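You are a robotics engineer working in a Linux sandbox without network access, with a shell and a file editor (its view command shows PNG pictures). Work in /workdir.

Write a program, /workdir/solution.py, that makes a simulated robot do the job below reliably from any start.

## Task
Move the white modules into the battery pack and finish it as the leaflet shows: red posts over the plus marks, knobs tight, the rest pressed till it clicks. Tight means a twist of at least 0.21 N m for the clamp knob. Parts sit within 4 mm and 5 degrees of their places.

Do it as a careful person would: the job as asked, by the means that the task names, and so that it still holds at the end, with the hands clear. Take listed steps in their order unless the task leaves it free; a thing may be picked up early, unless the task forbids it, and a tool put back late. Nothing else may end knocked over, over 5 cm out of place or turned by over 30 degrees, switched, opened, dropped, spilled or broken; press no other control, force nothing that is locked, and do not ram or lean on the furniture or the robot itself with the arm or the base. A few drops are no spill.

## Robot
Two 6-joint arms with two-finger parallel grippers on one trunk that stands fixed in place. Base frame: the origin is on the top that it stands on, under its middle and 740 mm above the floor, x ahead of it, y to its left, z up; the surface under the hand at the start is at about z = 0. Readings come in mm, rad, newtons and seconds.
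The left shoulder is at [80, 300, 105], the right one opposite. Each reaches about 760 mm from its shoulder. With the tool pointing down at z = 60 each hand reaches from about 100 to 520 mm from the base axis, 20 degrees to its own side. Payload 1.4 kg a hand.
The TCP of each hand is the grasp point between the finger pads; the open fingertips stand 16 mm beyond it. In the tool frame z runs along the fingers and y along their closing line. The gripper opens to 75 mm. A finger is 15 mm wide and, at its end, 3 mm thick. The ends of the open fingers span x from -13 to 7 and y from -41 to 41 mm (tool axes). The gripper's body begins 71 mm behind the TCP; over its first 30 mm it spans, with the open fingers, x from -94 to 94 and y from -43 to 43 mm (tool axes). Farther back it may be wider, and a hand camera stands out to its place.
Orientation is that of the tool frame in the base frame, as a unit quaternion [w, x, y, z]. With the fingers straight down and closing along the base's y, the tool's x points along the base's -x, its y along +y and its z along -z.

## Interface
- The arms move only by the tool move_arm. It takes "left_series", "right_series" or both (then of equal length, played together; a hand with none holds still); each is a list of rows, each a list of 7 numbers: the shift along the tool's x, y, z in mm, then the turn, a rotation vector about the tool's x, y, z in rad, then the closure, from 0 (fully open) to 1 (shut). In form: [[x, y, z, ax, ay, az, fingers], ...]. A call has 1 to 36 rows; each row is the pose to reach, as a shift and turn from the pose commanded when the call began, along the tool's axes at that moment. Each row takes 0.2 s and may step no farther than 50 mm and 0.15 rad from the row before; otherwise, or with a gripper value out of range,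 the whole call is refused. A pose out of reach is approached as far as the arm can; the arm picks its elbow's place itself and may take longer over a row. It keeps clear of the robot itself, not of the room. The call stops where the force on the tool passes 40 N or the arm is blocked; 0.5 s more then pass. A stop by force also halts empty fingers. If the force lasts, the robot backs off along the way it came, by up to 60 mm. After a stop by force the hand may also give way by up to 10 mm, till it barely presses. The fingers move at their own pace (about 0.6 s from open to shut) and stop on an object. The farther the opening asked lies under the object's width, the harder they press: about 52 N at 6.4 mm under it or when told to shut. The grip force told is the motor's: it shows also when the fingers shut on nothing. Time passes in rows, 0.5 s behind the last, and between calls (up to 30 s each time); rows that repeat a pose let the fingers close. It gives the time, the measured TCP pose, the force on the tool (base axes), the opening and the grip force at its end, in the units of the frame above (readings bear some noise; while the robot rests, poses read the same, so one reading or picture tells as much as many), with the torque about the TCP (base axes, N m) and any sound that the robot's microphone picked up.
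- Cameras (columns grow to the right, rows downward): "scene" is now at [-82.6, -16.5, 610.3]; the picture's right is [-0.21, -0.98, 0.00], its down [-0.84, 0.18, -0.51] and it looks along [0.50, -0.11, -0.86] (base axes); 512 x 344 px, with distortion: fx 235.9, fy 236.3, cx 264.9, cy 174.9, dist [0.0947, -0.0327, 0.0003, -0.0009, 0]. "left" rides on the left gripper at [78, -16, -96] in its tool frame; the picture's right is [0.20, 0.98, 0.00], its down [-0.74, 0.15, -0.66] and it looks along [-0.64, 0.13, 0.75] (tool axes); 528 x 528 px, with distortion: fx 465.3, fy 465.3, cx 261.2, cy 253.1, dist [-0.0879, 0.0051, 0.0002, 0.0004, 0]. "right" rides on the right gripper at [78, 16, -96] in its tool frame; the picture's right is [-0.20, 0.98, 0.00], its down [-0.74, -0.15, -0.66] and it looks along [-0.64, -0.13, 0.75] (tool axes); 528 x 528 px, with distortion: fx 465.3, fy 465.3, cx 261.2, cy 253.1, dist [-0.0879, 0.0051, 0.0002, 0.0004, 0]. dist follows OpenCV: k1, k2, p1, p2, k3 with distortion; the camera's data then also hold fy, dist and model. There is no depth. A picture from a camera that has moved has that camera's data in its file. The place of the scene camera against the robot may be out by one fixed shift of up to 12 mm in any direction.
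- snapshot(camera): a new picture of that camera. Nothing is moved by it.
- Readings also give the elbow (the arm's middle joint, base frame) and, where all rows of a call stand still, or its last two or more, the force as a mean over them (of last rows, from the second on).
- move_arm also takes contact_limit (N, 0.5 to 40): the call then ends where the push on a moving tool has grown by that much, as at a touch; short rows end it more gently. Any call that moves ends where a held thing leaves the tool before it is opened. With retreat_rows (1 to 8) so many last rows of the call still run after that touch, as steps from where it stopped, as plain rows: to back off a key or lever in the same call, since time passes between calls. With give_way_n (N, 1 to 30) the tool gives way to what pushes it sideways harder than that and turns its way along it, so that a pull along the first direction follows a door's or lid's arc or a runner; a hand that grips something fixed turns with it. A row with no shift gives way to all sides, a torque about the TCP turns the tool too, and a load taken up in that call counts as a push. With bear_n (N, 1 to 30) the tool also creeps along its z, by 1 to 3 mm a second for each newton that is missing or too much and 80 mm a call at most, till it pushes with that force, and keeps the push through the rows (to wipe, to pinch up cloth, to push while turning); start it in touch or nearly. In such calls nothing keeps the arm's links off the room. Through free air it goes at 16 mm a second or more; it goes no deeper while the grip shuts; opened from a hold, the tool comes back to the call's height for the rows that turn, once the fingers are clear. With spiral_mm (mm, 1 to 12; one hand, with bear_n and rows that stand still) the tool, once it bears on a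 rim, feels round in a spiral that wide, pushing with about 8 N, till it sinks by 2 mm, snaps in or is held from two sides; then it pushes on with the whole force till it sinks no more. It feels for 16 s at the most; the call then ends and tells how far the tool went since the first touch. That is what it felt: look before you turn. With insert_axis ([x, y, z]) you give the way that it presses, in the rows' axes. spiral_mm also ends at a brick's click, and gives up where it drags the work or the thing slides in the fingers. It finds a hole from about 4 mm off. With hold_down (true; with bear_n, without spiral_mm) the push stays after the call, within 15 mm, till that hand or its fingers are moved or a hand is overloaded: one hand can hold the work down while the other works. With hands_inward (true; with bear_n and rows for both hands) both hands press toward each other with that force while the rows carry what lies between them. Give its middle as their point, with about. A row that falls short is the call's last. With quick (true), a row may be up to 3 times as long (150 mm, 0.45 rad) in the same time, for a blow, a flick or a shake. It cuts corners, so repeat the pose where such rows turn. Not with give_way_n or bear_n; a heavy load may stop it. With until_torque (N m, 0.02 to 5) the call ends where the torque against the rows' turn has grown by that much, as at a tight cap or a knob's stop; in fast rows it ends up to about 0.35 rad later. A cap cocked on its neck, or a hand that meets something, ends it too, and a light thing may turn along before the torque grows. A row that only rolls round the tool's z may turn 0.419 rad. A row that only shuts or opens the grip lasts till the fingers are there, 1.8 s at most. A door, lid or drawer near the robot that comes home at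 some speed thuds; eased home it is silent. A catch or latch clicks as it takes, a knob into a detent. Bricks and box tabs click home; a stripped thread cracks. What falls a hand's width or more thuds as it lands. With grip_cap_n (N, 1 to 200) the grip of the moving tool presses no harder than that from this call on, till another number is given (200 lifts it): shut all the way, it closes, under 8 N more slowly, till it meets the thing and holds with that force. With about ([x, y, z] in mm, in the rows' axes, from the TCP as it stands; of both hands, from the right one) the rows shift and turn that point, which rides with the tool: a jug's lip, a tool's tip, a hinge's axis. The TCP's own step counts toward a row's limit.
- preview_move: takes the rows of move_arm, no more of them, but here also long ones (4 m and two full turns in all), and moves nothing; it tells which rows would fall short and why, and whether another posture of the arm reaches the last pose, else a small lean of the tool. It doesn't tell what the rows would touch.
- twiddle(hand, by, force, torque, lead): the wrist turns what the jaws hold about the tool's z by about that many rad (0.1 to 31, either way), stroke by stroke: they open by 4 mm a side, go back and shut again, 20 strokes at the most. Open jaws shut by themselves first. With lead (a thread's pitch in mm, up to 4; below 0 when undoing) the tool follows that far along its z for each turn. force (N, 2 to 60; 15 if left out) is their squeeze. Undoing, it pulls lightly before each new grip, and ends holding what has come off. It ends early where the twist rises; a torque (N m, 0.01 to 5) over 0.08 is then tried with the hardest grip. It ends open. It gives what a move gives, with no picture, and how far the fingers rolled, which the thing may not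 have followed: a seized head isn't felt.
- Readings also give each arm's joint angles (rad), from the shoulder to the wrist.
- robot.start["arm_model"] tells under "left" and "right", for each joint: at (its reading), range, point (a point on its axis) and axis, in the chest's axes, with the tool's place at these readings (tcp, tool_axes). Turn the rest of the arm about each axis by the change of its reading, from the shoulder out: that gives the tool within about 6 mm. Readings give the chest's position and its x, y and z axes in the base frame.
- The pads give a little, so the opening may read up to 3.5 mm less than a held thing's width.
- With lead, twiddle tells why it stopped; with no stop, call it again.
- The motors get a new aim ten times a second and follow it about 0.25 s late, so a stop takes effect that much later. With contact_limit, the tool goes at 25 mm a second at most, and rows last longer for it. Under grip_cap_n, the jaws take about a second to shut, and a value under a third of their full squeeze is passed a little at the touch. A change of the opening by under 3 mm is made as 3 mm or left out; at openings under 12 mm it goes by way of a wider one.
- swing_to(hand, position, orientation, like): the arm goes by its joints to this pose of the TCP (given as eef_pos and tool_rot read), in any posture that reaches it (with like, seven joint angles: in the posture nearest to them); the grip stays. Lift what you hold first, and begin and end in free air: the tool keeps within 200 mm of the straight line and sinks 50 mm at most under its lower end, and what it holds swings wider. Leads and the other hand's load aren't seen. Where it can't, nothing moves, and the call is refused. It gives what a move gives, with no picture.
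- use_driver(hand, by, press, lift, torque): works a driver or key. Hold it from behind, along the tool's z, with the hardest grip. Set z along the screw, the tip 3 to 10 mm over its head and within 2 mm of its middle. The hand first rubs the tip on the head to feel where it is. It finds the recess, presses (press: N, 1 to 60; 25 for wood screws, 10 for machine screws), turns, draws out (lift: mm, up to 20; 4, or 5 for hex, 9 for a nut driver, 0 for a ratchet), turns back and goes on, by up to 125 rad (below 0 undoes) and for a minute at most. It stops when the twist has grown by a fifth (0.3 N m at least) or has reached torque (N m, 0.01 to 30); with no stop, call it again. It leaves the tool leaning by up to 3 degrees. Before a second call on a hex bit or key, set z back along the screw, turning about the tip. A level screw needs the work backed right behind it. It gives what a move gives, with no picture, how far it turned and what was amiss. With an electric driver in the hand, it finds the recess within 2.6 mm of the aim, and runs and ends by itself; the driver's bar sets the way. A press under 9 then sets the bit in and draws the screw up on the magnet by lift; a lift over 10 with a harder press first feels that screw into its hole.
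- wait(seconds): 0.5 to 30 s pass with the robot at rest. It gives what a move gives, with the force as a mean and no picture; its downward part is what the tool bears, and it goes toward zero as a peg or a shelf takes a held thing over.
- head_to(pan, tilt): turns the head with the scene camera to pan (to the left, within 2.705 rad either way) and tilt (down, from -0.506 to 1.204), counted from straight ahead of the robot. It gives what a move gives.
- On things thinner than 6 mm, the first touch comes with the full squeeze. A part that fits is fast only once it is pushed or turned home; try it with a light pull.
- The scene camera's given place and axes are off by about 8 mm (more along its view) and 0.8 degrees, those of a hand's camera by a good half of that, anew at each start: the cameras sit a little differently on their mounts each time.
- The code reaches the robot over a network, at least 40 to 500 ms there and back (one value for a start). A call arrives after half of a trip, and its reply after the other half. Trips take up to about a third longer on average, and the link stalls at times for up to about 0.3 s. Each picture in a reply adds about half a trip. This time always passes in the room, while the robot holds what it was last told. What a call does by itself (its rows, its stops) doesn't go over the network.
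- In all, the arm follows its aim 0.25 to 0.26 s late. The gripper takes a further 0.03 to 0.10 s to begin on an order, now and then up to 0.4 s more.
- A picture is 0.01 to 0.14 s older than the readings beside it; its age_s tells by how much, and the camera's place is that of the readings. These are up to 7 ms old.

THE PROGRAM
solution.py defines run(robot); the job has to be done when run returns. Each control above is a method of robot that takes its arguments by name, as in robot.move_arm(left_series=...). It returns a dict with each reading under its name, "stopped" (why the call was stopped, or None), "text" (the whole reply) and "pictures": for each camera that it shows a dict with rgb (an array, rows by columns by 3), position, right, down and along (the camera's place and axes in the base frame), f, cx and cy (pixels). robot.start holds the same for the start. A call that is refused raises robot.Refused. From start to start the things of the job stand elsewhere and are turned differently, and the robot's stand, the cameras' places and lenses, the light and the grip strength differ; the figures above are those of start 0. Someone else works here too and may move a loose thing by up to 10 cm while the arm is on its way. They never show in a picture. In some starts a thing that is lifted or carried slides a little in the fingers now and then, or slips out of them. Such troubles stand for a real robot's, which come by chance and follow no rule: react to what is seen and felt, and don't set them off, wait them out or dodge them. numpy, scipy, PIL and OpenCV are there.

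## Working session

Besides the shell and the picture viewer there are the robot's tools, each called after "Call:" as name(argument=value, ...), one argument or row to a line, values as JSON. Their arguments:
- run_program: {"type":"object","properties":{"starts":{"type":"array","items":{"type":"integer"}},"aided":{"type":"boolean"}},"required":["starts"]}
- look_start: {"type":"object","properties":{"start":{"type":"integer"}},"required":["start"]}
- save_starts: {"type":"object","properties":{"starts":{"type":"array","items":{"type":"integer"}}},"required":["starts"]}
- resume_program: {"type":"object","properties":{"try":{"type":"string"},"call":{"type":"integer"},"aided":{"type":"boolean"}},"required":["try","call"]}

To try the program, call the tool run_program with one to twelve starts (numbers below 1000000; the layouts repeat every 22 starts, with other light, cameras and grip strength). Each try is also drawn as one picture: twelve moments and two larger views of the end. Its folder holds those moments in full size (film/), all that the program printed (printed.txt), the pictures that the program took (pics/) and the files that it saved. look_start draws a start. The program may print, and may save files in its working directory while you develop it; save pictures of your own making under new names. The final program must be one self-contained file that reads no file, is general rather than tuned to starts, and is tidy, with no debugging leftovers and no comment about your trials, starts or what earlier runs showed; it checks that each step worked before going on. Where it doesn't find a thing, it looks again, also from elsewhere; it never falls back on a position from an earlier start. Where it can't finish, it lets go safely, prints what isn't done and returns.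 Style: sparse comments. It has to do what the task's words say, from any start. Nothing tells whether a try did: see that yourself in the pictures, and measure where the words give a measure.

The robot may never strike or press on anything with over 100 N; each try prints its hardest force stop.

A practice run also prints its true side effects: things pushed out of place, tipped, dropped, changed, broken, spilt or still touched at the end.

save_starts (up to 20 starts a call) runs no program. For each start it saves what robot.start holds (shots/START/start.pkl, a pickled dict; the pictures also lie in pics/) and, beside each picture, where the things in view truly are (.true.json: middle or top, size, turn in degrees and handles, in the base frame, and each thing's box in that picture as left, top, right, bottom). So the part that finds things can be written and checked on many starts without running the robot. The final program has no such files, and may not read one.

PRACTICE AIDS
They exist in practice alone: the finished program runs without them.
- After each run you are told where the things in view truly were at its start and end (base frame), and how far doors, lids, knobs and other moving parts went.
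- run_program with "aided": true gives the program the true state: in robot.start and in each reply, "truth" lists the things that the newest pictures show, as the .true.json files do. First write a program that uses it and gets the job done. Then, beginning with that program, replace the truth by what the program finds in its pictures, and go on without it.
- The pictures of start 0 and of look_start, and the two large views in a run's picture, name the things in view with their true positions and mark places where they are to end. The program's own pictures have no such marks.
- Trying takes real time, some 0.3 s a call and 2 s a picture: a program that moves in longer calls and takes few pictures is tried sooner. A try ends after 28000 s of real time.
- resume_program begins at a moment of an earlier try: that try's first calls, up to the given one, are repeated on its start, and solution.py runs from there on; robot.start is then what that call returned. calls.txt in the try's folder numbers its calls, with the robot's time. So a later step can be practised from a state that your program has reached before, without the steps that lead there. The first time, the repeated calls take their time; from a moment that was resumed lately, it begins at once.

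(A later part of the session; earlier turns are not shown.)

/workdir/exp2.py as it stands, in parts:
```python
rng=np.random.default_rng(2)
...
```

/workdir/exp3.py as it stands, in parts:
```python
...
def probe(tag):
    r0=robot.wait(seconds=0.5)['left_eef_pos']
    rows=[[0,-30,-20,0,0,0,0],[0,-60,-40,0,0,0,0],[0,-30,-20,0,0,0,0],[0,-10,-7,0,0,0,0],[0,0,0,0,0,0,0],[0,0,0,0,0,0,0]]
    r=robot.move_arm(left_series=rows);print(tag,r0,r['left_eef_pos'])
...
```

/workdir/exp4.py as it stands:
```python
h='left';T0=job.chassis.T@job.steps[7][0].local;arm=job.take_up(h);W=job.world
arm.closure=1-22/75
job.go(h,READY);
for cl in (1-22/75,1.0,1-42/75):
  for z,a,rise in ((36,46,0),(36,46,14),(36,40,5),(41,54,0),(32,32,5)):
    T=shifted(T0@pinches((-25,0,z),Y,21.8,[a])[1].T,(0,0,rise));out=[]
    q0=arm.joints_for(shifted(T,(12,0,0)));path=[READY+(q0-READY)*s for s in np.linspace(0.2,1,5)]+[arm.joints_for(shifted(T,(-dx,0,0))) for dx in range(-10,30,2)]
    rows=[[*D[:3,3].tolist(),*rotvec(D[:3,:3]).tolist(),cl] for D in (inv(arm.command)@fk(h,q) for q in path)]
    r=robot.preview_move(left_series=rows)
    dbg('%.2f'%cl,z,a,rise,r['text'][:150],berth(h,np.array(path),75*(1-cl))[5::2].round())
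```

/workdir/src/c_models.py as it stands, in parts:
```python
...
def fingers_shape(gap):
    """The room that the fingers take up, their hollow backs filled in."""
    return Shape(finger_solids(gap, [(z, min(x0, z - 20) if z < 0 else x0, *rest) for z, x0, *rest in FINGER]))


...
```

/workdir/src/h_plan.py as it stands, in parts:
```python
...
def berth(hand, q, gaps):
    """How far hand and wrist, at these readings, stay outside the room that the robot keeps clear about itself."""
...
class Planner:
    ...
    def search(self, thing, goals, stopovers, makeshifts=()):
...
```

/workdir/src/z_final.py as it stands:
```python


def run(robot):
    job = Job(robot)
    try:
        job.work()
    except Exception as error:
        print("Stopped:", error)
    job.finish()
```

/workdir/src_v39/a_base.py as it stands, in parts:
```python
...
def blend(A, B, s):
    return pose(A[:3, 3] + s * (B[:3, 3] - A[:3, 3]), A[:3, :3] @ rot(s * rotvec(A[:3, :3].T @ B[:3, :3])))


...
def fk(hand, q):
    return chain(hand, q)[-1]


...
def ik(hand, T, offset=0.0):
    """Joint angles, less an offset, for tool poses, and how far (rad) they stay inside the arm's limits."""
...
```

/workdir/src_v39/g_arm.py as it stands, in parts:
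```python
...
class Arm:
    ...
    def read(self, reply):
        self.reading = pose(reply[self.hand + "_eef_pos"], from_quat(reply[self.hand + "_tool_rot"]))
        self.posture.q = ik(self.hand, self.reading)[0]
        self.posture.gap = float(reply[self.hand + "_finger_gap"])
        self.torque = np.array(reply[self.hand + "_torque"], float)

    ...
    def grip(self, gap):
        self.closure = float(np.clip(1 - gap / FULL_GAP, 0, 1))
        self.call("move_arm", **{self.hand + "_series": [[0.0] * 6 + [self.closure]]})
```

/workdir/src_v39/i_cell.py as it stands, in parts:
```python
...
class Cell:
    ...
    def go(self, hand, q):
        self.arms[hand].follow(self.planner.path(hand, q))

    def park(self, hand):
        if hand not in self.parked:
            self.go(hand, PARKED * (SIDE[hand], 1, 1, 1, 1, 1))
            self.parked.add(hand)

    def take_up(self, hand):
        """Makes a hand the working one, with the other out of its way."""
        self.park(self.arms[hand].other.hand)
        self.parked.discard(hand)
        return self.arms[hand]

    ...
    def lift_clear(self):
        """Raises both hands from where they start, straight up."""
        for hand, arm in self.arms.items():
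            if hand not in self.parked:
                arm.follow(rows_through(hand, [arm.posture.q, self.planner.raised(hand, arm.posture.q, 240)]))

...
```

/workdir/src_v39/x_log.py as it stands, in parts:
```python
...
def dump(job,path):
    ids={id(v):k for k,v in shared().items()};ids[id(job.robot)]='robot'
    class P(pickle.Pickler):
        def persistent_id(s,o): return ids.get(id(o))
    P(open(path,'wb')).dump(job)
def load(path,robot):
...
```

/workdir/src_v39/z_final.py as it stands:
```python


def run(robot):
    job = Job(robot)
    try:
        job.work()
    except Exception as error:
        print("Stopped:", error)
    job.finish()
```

```bash
cd /workdir; cat exp2.py; cat t34.py | head -60; echo ....; cat t35.py | head -50
```

```text
rng=np.random.default_rng(2)
job.lift_clear();job.park('right');job.park('left')
hand='left';arm=job.arms[hand]
job.go(hand,np.array([-0.6,0.1,1.3,1.3,0,0.]))
C=arm.command;out=[]
def row(T,c):
    D=inv(C)@T;return [*D[:3,3].tolist(),*rotvec(D[:3,:3]).tolist(),c]
def gap(q):
    fr=chain(hand,q)
    return min(gap_between(s,F,o,G,80) for s,F in list(zip(LINKS,fr))[3:]+[(CASING,fr[-1]),(fingers_shape(50),fr[-1])] for o,G in ((TRUNK,np.eye(4)),(LINKS[0],fr[0])))
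n=0;q0=ik(hand,C)[0]
while n<700:
    centre=np.array([60,300,0.]) if n%2 else np.zeros(3)
    a=rng.uniform(-2.0,1.6) if n%2 else rng.uniform(-0.6,1.9)
    d=np.array([math.cos(a),math.sin(a),0]);z=rng.uniform(18,70)
    p=centre+d*130+(0,0,z)
    b=math.atan2(p[1]-300,p[0]-60)
    R=rot(np.append(rng.normal(size=2)*0.35,0))@down(b+rng.uniform(-1.9,1.9))
    rs=np.arange(260,20,-4.)
    Ts=np.array([pose(centre+d*r+(0,0,z),R) for r in rs]);qs,ms=ik(hand,Ts)
    if ms[0]<0.1: continue
    k=next((k for k in range(0,len(rs),2) if ms[k]<0.06 or gap(qs[k])<28),None)
    if not k or ms[k]<0.1 or gap(qs[k])>=28: continue
    last=k
    while last<min(k+27,len(rs)-1) and ms[last+1]>0.05: last+=1
    if last-k<8: continue
    up=job.planner.raised(hand,qs[0],200)
    path=[q0+s*(up-q0) for s in (0.25,0.5,0.75,1)]+[(up+qs[0])/2,qs[0],qs[k//2]]+list(qs[k:last+1])
    c=float(rng.choice([0,0.35,0.7]))
    try: r=robot.robot.preview_move(left_series=[row(fk(hand,x),c) for x in path])
    except robot.Refused as e: print(e);continue
    out.append((np.array(path),c,r['text']));n+=1
pickle.dump(out,open('probe.pkl','wb'))
exec(open('devw.py').read())
B,OK=pickle.load(open('bound.pkl','rb'));hand='left'
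data=[]
for a,b,cl,short,_,_ in B:
    A,Bp=fk(hand,a),fk(hand,b);T=blend(Bp,A,short/4.0);data.append((chain(hand,ik(hand,T)[0]),75*(1-cl)))
pickle.dump(data,open('bound2.pkl','wb'))
body=Shape([box(0,0,94,43,-101,-71,'any')]);back=Shape([box(-44,0,40,40,-166,-101,'any')]);cam=Shape([box(78,-16,21,21,-117,-90,'any')])
col=Shape([turned(60,300,((36,0),(36,140)),'any')])
others={'disc':Shape([TRUNK.solids[0]]),'mast':Shape([TRUNK.solids[1]]),'block':Shape([TRUNK.solids[2]]),'plate':Shape([TRUNK.solids[5]]),'col':col}
res={}
for fr,gap in data:
    T=fr[-1];fs=finger_solids(gap)
    mine={'tip':(Shape([fs[0],fs[3]]),T),'mid':(Shape([fs[1],fs[4]]),T),'root':(Shape([fs[2],fs[5]]),T),'body':(body,T),'back':(back,T),'cam':(cam,T),'wrist':(LINKS[4],fr[4]),'w1':(LINKS[3],fr[3])}
    G={(a,b):gap_between(s,F,o,np.eye(4) if b!='l1' else fr[1],60) for a,(s,F) in mine.items() for b,o in {**others,'l1':LINKS[1]}.items()}
    k=min(G,key=G.get);res.setdefault(k,[]).append(G[k])
for k,v in sorted(res.items(),key=lambda kv:kv[0][::-1]): print(k,len(v),np.percentile(v,[0,10,50,90,100]).round())
....
exec(open('devw.py').read())
from scipy.optimize import least_squares
data=pickle.load(open('bound2.pkl','rb'))
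FR=np.array([d[0] for d in data]);GAP=np.array([d[1] for d in data])
foot=np.linalg.norm(FR[:,-1,:2,3]-(60,300),axis=1)<np.linalg.norm(FR[:,-1,:2,3],axis=1)
T=FR[:,-1];Q=ik('left',T)[0]
def tf(F,p): return np.einsum('nij,kj->nki',F[:,:3,:3],p)+F[:,None,:3,3]
def pd(P,a,b):
    u=b-a;s=np.clip(((P-a)*u).sum(-1)/(u*u).sum(-1),0,1);return np.linalg.norm(P-a-s[...,None]*u,axis=-1)
# mirrored spheres that ride with the fingers, then fixed ones
F0=np.array([[0,2,10,8],[-12,6,-15,12],[-30,12,-45,16]],float)
M0=np.array([[-44,30,-80,22],[-75,15,-75,18]],float)
H0=np.array([[-44,0,-95,38],[-44,0,-135,38],[-44,0,-170,38],[78,-16,-96,20],[70,-14,-115,20],[30,-5,-100,20]],float)
R0=np.array([[60,300,0,60,300,100,40],[0,-15,0,0,15,0,38],[0,0,0,0,0,264,30],[0,0,30,-160,0,560,35],[0,0,-40,0,0,0,60],[60,220,-5,60,380,-5,35]],float)
sizes=np.cumsum([F0.size,M0.size,H0.size,R0.size])
def dist(x):
    Fg,M,H,R,off=np.split(x,sizes);Fg,M,H,R=Fg.reshape(-1,4),M.reshape(-1,4),H.reshape(-1,4),R.reshape(-1,7)
    TT=T
    if len(off): TT=T@np.eye(4)
    P=[];rad=[]
    for s in (1,-1):
        P.append(tf(TT,Fg[:,:3]*(1,s,1))+s*GAP[:,None,None]/2*TT[:,None,:3,1]);rad.append(Fg[:,3])
        P.append(tf(TT,M[:,:3]*(1,s,1)));rad.append(M[:,3])
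    P.append(tf(TT,H[:,:3]));rad.append(H[:,3]);P=np.concatenate(P,1);rad=np.concatenate(rad)
    out=[]
    for j,q in enumerate(R):
        e=tf(FR[:,1],q[:6].reshape(2,3)) if j in(1,2) else np.broadcast_to(q[:6].reshape(2,3),(len(T),2,3))
        out.append(pd(P,e[:,:1],e[:,1:])-rad-q[6])
    return np.stack(out,-1)
x0=np.concatenate([F0.ravel(),M0.ravel(),H0.ravel(),R0.ravel()])
for reg in (0.4,0.12):
  def res(x,beta):
    D=dist(x).reshape(len(FR),-1).T;m=D.min(0)
    return np.concatenate([m-beta*np.log(np.exp(-(D-m)/beta).sum(0)),reg*(x-x0)])
  x=x0
  for beta in (3,0.5):
    x=least_squares(res,x,args=(beta,),loss='soft_l1',f_scale=2,max_nfev=25).x
  e=res(x,0.01)[:len(FR)];print(reg,np.percentile(e[foot],[1,10,50,90,99]),np.percentile(e[~foot],[1,10,50,90,99]))
  print(x[:sizes[2]].reshape(-1,4).round().tolist(),x[sizes[2]:].reshape(-1,7).round().tolist());D=dist(x);print(np.bincount(D.reshape(len(FR),-1).argmin(1),minlength=D[0].size).reshape(D[0].shape).T)
```

```bash
cd /workdir; python - <<'EOF'
s=open('exp2.py').read()
s=s.replace("job.lift_clear();job.park('right');job.park('left')\n","job.park('right')\n").replace("job.go(hand,np","job.take_up(hand);arm.grip(22);job.go(hand,np")
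s=s.replace("c=float(rng.choice([0,0.35,0.7]))","c=arm.closure").replace("n<700","n<500").replace("fingers_shape(50)","fingers_shape(22)")
open('exp4.py','w').write(s)
EOF
cat cfg.json
```

```text
{"exp":"exp4.py","from":["041_start19",50]}
```

Call:
resume_program(
  try="041_start19",
  call=50,
  aided=true,
)

```text
start 19: the program ran to its end; ended at 191 s after 502 calls; force stops 0; side effects: none; picture: runs/044_start19/film.png
truly, at the start (base frame, mm): pack chassis middle [227.0, 240.0, 42.0], turned -87.0 degrees; pack module middle [115.0, 504.0, 36.0], turned 86.0 degrees; pack module middle [58.0, 624.0, 36.0], turned 112.0 degrees; pack module middle [369.0, 480.0, 36.0], turned -102.0 degrees; cooling spacer middle [376.0, 18.0, 47.0], turned -95.0 degrees; cooling spacer middle [372.0, -25.0, 47.0], turned -95.0 degrees; cooling spacer middle [368.0, -69.0, 47.0], turned -95.0 degrees; cooling spacer middle [365.0, -113.0, 47.0], turned -95.0 degrees; cooling spacer middle [361.0, -157.0, 47.0], turned -95.0 degrees; clamp frame middle [388.0, 246.0, 18.0], turned -92.0 degrees; clamp knob middle [250.0, -171.0, 15.0], turned -180.0 degrees; clamp knob middle [-2.0, -99.0, 15.0], turned 113.0 degrees; busbar link middle [288.0, -287.0, 9.0], turned 46.0 degrees; busbar link middle [-9.0, 142.0, 9.0], turned 95.0 degrees; busbar link middle [212.0, -57.0, 9.0], turned -34.0 degrees; terminal cap middle [80.0, -89.0, 11.0], turned 77.0 degrees
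truly, at the end (base frame, mm): pack chassis middle [227.0, 240.0, 42.0], turned -87.0 degrees; pack module middle [115.0, 504.0, 36.0], turned 86.0 degrees; pack module middle [58.0, 624.0, 36.0], turned 112.0 degrees; pack module middle [369.0, 480.0, 36.0], turned -102.0 degrees; cooling spacer middle [376.0, 18.0, 47.0], turned -95.0 degrees; cooling spacer middle [372.0, -25.0, 47.0], turned -95.0 degrees; cooling spacer middle [368.0, -69.0, 47.0], turned -95.0 degrees; cooling spacer middle [365.0, -113.0, 47.0], turned -95.0 degrees; cooling spacer middle [361.0, -157.0, 47.0], turned -95.0 degrees; clamp frame middle [388.0, 246.0, 18.0], turned -92.0 degrees; clamp knob middle [250.0, -171.0, 15.0], turned -180.0 degrees; clamp knob middle [-2.0, -99.0, 15.0], turned 113.0 degrees; busbar link middle [288.0, -287.0, 9.0], turned 46.0 degrees; busbar link middle [-9.0, 142.0, 9.0], turned 95.0 degrees; busbar link middle [212.0, -57.0, 9.0], turned -34.0 degrees; terminal cap middle [80.0, -89.0, 11.0], turned 77.0 degrees
52 calls 150s {'move_arm': 2}
```

```bash
cd /workdir; export OMP_NUM_THREADS=1 OPENBLAS_NUM_THREADS=1; cat > t83.py <<'EOF'
import pickle,re,collections
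exec(open('devw.py').read())
def bounds(f):
    Q=[];OK=[]
    for p,cl,t in pickle.load(open(f,'rb')):
        m=re.search(r'fall short: row ([\d, ]+) \(row (\d+): (.*?); short by ([\d.]+) mm',t)
        if not m: OK.append(p[-1]);continue
        rows=[int(v) for v in m.group(1).split(',')]
        if rows[0]>8 and 'body' in m.group(3): Q.append(ik('left',blend(fk('left',p[rows[0]-1]),fk('left',p[rows[0]-2]),float(m.group(4))/4))[0])
    return np.array(Q),np.array(OK)
D={75:bounds('runs/x027_start39/probe.pkl'),22:bounds(glob.glob('runs/044_start19/probe.pkl')[0])}
pickle.dump(D,open('bound3.pkl','wb'))
for gap,(Q,OK) in D.items():
    T=fk('left',Q);foot=np.linalg.norm(T[:,:2,3]-(60,300),axis=1)<np.linalg.norm(T[:,:2,3],axis=1)
    for g in (75,gap):
        b=berth('left',Q,g);print(gap,g,len(Q),np.percentile(b[foot],[1,10,50,90,99]),np.percentile(b[~foot],[1,10,50,90,99]),len(OK),np.percentile(berth('left',OK,g),[0,10,50]))
EOF
python t83.py
```

```text
75 75 650 [-11.79  -4.75  -0.79   3.24   7.46] [-11.84  -6.44  -0.54   4.61   7.72] 33 [-17.71  -7.59   1.35]
75 75 650 [-11.79  -4.75  -0.79   3.24   7.46] [-11.84  -6.44  -0.54   4.61   7.72] 33 [-17.71  -7.59   1.35]
22 75 462 [-32.21 -24.62  -7.71   2.53   9.01] [-31.8  -26.16  -7.58   5.87  14.57] 29 [-24.28 -10.25  -3.84]
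22 22 462 [-30.25 -22.94  -5.67   2.29   7.67] [-29.33 -23.94  -4.75   3.38  10.7 ] 29 [-24.28  -9.64  -0.04]
```

```bash
cd /workdir; echo '{}' > cfg.json; ls; wc -l src/*; cat mk.sh; cat mkfinal.py
```

```text
__pycache__
bound.pkl
bound2.pkl
bound3.pkl
cfg.json
colours.pkl
crop.py
dev.py
devw.py
e1.py
e2.py
ed.py
exp1.py
exp2.py
exp3.py
exp4.py
final.py
fitgeo.py
fits
fitshow.py
kin.pkl
kin0.py
mk.sh
mkfinal.py
mkfits.py
mont.py
mounts.pkl
o1.txt
o2.txt
parts0.py
pics
plot.py
pv.py
rp.py
runs
s0.txt
s0_old.txt
s1.txt
s1_old.txt
session.pkl
shots
show.py
sim.py
sol_old.py
solution.py
src
src_v29
src_v33
src_v36
src_v37
src_v38
src_v39
stack.py
start0
t1.py
t10.py
t11.py
t12.py
t13.py
t14.py
t15.py
t16.py
t17.py
t18.py
t2.py
t20.py
t21.py
t22.py
t23.py
t24.py
t25.py
t26.py
t27.py
t28.py
t29.py
t3.py
t30.py
t31.py
t32.py
t33.py
t34.py
t35.py
t36.py
t37.py
t38.py
t39.py
t4.py
t40.py
t41.py
t42.py
t43.py
t44.py
t45.py
t46.py
t47.py
t48.py
t49.py
t5.py
t50.py
t51.py
t52.py
t53.py
t54.py
t6.py
t60.py
t61.py
t62.py
t63.py
t64.py
t65.py
t66.py
t67.py
t68.py
t69.py
t7.py
t70.py
t71.py
t72.py
t73.py
t74.py
t75.py
t76.py
t77.py
t78.py
t79.py
t8.py
t80.py
t81.py
t82.py
t83.py
t9.py
v
x_explore_old.py
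   220 src/a_base.py
   185 src/b_shapes.py
   248 src/c_models.py
   192 src/d_view.py
   290 src/e_world.py
   458 src/f_find.py
   210 src/g_arm.py
   345 src/h_plan.py
   131 src/i_cell.py
   251 src/j_job.py
   318 src/k_work.py
    87 src/x_log.py
    20 src/x_run.py
     9 src/z_final.py
  2964 total
#!/bin/sh
cat /workdir/src/[a-w]_*.py /workdir/src/x_log.py /workdir/src/x_run.py > /workdir/solution.py && python -m py_compile /workdir/solution.py
import glob,re,py_compile
text=''.join(open(f).read() for f in sorted(glob.glob('/workdir/src/[a-w]_*.py'))+['/workdir/src/z_final.py'])
lines=[l for l in text.split('\n') if not l.rstrip().endswith('#dbg')]
out='\n'.join(lines)
open('/workdir/final.py','w').write(out)
py_compile.compile('/workdir/final.py',doraise=True)
print(len(lines),'lines; leftovers:',[l for l in lines if re.search(r'dbg|CFG|LAGS|SPENT|last_merit|open\(|pickle',l)])
```

```bash
cd /workdir; cat src/g_arm.py; cat src/z_final.py; cat src/x_run.py
```

```text
# Driving an arm: its joints are soft and stick, so each is led by what it is expected to trail.

STIFFNESS = np.array([80.0, 80.0, 80.0, 10.0, 10.0, 10.0])
LEAD = np.array([0.0, 0.0, 0.0, 0.6, 0.6, 0.5])
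AIM_NOISE = spread(0.55, 0.115)
FULL_GAP = 75.0


class Trouble(Exception):
    pass


class NoWay(Trouble):
    pass


class Slip(Trouble):
    pass


class Missing(Trouble):
    pass


class Lag:
    """Learns how far each joint rests short of its command, by its load and the way it moved last."""

    def __init__(self):
        self.x = np.zeros((6, 6))
        self.x[:, 2] = np.array([0.45, 0.9, 1.1, 1.35, 1.05, 0.75]) * DEG
        self.x[1:3, 3] = 0.02 * DEG
        sd = np.column_stack([np.full(6, 0.25), 3 / STIFFNESS, [0.15, 0.35, 0.35, 0.35, 0.3, 0.25], 3 / STIFFNESS,
                              np.full(6, 0.1), np.full(6, 0.08)]) * DEG
        self.local = sd[:, 4:]
        self.P = np.array([np.diag(row ** 2) for row in sd])
        self.at = np.zeros(6)

    @staticmethod
    def terms(weight, way):
        return np.column_stack([np.ones(6), weight, way, way * np.abs(weight), np.ones(6), way])

    def expected(self, weight, way):
        return np.sum(self.x * self.terms(weight, way), axis=1)

    def learn(self, q, weight, way, lag, noise):
        keep, self.at = math.exp(-np.abs(q - self.at).max() / 0.6 - 0.02), q
        fade = np.array([1, 1, 1, 1, keep, keep])
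        self.x *= fade
        self.P *= np.outer(fade, fade)
        self.P[:, [4, 5], [4, 5]] += self.local ** 2 * (1 - keep ** 2)
        for j in np.flatnonzero(way):
            h = self.terms(weight, way)[j]
            gain, miss = self.P[j] @ h, lag[j] - h @ self.x[j]
            variance = h @ gain + noise[j]
            variance *= max(1.0, abs(miss) / (2 * math.sqrt(variance)))
            self.x[j] += gain * miss / variance
            self.P[j] -= np.outer(gain, gain) / variance


def eased(count):
    t = np.arange(1, count + 1) / count
    return t * t * (3 - 2 * t)


def ways_along(path):
    """The way in which each joint is to be led in each row of a path, and how far it goes after its last turn."""
    way, extreme, turn, ways = np.zeros(6), path[0], path[0], []
    for q in list(path[2:]) + [path[-1]]:
        moved = q - extreme
        turning = (np.abs(moved) > 0.06 * DEG) & (np.sign(moved) != way)
        way, turn = np.where(turning, np.sign(moved), way), np.where(turning, extreme, turn)
        extreme = np.where(moved * way > 0, q, extreme)
        ways.append(way)
    return np.array(ways), np.where(turn == path[0], np.inf, np.abs(extreme - turn))


class Arm:
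    def __init__(self, robot, world, hand):
        self.robot, self.world, self.hand = robot, world, hand
        self.posture, self.lag = world.arms[hand], Lag()
        self.closure, self.push, self.push_at = 0.0, 0.0, np.zeros(3)
        self.sounds, self.other, self.adrift = [], None, False
        self.read(robot.start)
        self.command = self.reading

    def read(self, reply):
        self.reading = pose(reply[self.hand + "_eef_pos"], from_quat(reply[self.hand + "_tool_rot"]))
        self.posture.q = ik(self.hand, self.reading)[0]
        self.posture.gap = float(reply[self.hand + "_finger_gap"])
        self.torque = np.array(reply[self.hand + "_torque"], float)

    def call(self, name, **arguments):
        reply = getattr(self.robot, name)(**arguments)
        self.read(reply)
        self.other.read(reply)
        if reply.get("heard"):
            self.sounds.append(str(reply["heard"]))
        for arm in (self, self.other) if reply.get("stopped") else ():
            arm.command, arm.adrift = arm.reading, True
        return reply

    def heard(self, *words):
        return any(word in sound for sound in self.sounds for word in words)

    @property
    def tool(self):
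        return self.world.tool(self.hand)

    def anchor(self):
        """Makes the commanded pose a known one; a stop of either arm leaves it unknown."""
        self.push, self.posture.push = 0.0, np.zeros(6)
        T = fk(self.hand, self.led(self.posture.q, np.zeros(6), 0.0)[0])
        self.adrift = True
        with contextlib.suppress(self.robot.Refused):
            if not self.call("swing_to", hand=self.hand, position=T[:3, 3].tolist(), orientation=to_quat(T[:3, :3]),
                             like=joints_as_read(self.hand, self.posture.q))["stopped"]:
                self.command, self.adrift = T, False

    def led(self, q, way, push):
        """The command under which the joints rest at q, pushing down with that force."""
        frames = chain(self.hand, q)
        own, weight = own_weight(frames), self.posture.weight(frames)
        exerted = torque_of(frames, apply(frames[-1], self.push_at), np.array([0, 0, -push]))
        return q + self.lag.expected(weight, way) + (exerted + own - weight) / STIFFNESS, weight, exerted

    def send(self, commands, **limits):
        """Gives True where one of the limits has ended the move."""
        poses = [self.command]
        for target in commands:
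            T = fk(self.hand, within_limits(target, 0.005))
            parts = int(max(np.linalg.norm(T[:3, 3] - poses[-1][:3, 3]) / 46, angle_between(T, poses[-1]) / 0.135)) + 1
            poses += [blend(poses[-1], T, k / parts) for k in range(1, parts + 1)]
        for first in range(1, len(poses), 36):
            steps = [inv(self.command) @ T for T in poses[first:first + 36]]
            rows = [[*D[:3, 3].tolist(), *rotvec(D[:3, :3]).tolist(), self.closure] for D in steps]
            reply = self.call("move_arm", **{self.hand + "_series": rows}, **limits)
            short = any("out of reach" in key for key in reply)
            if reply["stopped"] or short:
                self.command = self.reading
                self.anchor()
            else:
                self.command = poses[first:first + 36][-1]
            if reply["stopped"] and limits:
                return True
            if reply["stopped"]:
                raise (Slip if "left the tool" in reply["stopped"] else Trouble)(reply["stopped"].split(";")[0])
            if any("leant on" in key for key in reply):
                raise Trouble(f"the {self.hand} arm touches something")
            if short and first + 36 < len(poses):
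                raise Trouble(f"the {self.hand} arm falls short")
        return False

    def follow(self, path, push=0.0, touching=False, **limits):
        """Takes the joints through a path of readings, while the downward push goes over to that force."""
        if self.adrift and not self.push:
            self.anchor()
        count = max(len(path), math.ceil(abs(push - self.push) / 4))
        path = np.array([self.posture.q] + list(path) + [path[-1]] * (count - len(path) + 2))
        pushes = self.push + (push - self.push) * np.minimum(np.arange(1, len(path)) / count, 1)
        ways, run = ways_along(path)
        commands = [self.led(q, way, force)[0] + LEAD * step
                    for q, way, force, step in zip(path[1:], ways, pushes, np.diff(path, axis=0))]
        resting, weight, exerted = self.led(path[-1], np.zeros(6), push)
        touching = touching or push or self.push
        self.push, self.posture.push = push, exerted
        if self.send(commands + ([] if push else [resting]), **limits):
            return True
        self.posture.way = np.where(ways[-1] != 0, ways[-1], self.posture.way)
        if not touching:
            if np.linalg.norm(fk(self.hand, path[-1])[:3, 3] - self.reading[:3, 3]) > 22:
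                self.relax()
                raise Trouble(f"the {self.hand} arm is held up")
            LAGS.append((self.hand, self.posture.held and (self.posture.held.kind.name, apply(self.posture.held.T, self.posture.held.shape.middle)), path[-1], self.posture.q, ways[-1], run, self.led(path[-1], ways[-1], 0)[0], len(path))) #dbg
            inverse = np.linalg.pinv(jacobian(chain(self.hand, path[-1])))
            lag = self.lag.expected(weight, ways[-1]) + path[-1] - self.posture.q
            self.lag.learn(path[-1], weight, ways[-1] * (run > 0.5 * DEG), lag, inverse ** 2 @ AIM_NOISE ** 2 + (0.05 * DEG) ** 2)
        return False

    def joints_for(self, T):
        return self.world.joints_for(self.hand, T, self.posture.way)

    def line(self, A, B, step=20.0):
        count = math.ceil(1.5 * max(np.linalg.norm(B[:3, 3] - A[:3, 3]) / step, angle_between(A, B) / 0.08))
        return [self.joints_for(blend(A, B, s)) for s in eased(max(count, 3))]

    def move(self, T, step=20.0, **how):
        return self.follow(self.line(self.tool, T, step), **how)

    def miss(self, T, points):
        """How far points that ride with the tool are from their places at pose T; height counts for less."""
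        return float(np.linalg.norm((apply(self.tool, points) - apply(T, points)) * (1, 1, 0.5), axis=1).max())

    def settle(self, T, points, within, tries=5):
        for attempt in range(tries):
            if self.miss(T, points) < within * (1 + 0.15 * attempt):
                break
            self.move(T, 10)
        return self.miss(T, points)

    def relax(self):
        self.follow([self.posture.q], touching=True)

    def holds(self, width):
        return self.closure == 1 and -5 < self.posture.gap - width < 4.5

    def grip(self, gap):
        self.closure = float(np.clip(1 - gap / FULL_GAP, 0, 1))
        self.call("move_arm", **{self.hand + "_series": [[0.0] * 6 + [self.closure]]})


def run(robot):
    job = Job(robot)
    try:
        job.work()
    except Exception as error:
        print("Stopped:", error)
    job.finish()
def run(robot):
    robot=LOG[0]=Log(robot);t0=time.time()
    try:
        if robot.start['t']>0:
            job=load('/workdir/runs/%s/ck_%d.pkl'%tuple(CFG['from']),robot);robot.base=CFG['from'][1]
            fresh=Job(robot)
            for k,v in vars(fresh).items(): job.__dict__.setdefault(k,v)
            for h in HANDS:
                for k,v in vars(fresh.arms[h]).items(): job.arms[h].__dict__.setdefault(k,v)
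            for a,b in zip(sum(job.steps,[]),sum(fresh.steps,[])): a.__dict__.update({k:v for k,v in vars(b).items() if k not in ('thing','fast','turns','meant')});a.__dict__.setdefault('turns',0);a.__dict__.setdefault('fast',a.thing is not None)
            job.eyes.__dict__.setdefault('last_seen',{})
            for t in job.world.things: t.__dict__.setdefault('setbacks',0)
        else: job=Job(robot)
        if CFG.get('exp'): exec(open('/workdir/'+CFG['exp']).read(),dict(globals(),job=job,robot=robot))
        else: job.work();job.finish()
    except Enough: pass
    except Exception: dbg(''.join(l for l in traceback.format_exc().splitlines(True) if l.startswith('  File') or not l.startswith(' '))); print(traceback.format_exc().splitlines()[-1])
    print(robot.n,'calls %.0fs'%(time.time()-t0),{k:int(v) for k,v in SPENT.items()})
    dump(job,'ck_end.pkl')
    robot.save()
```

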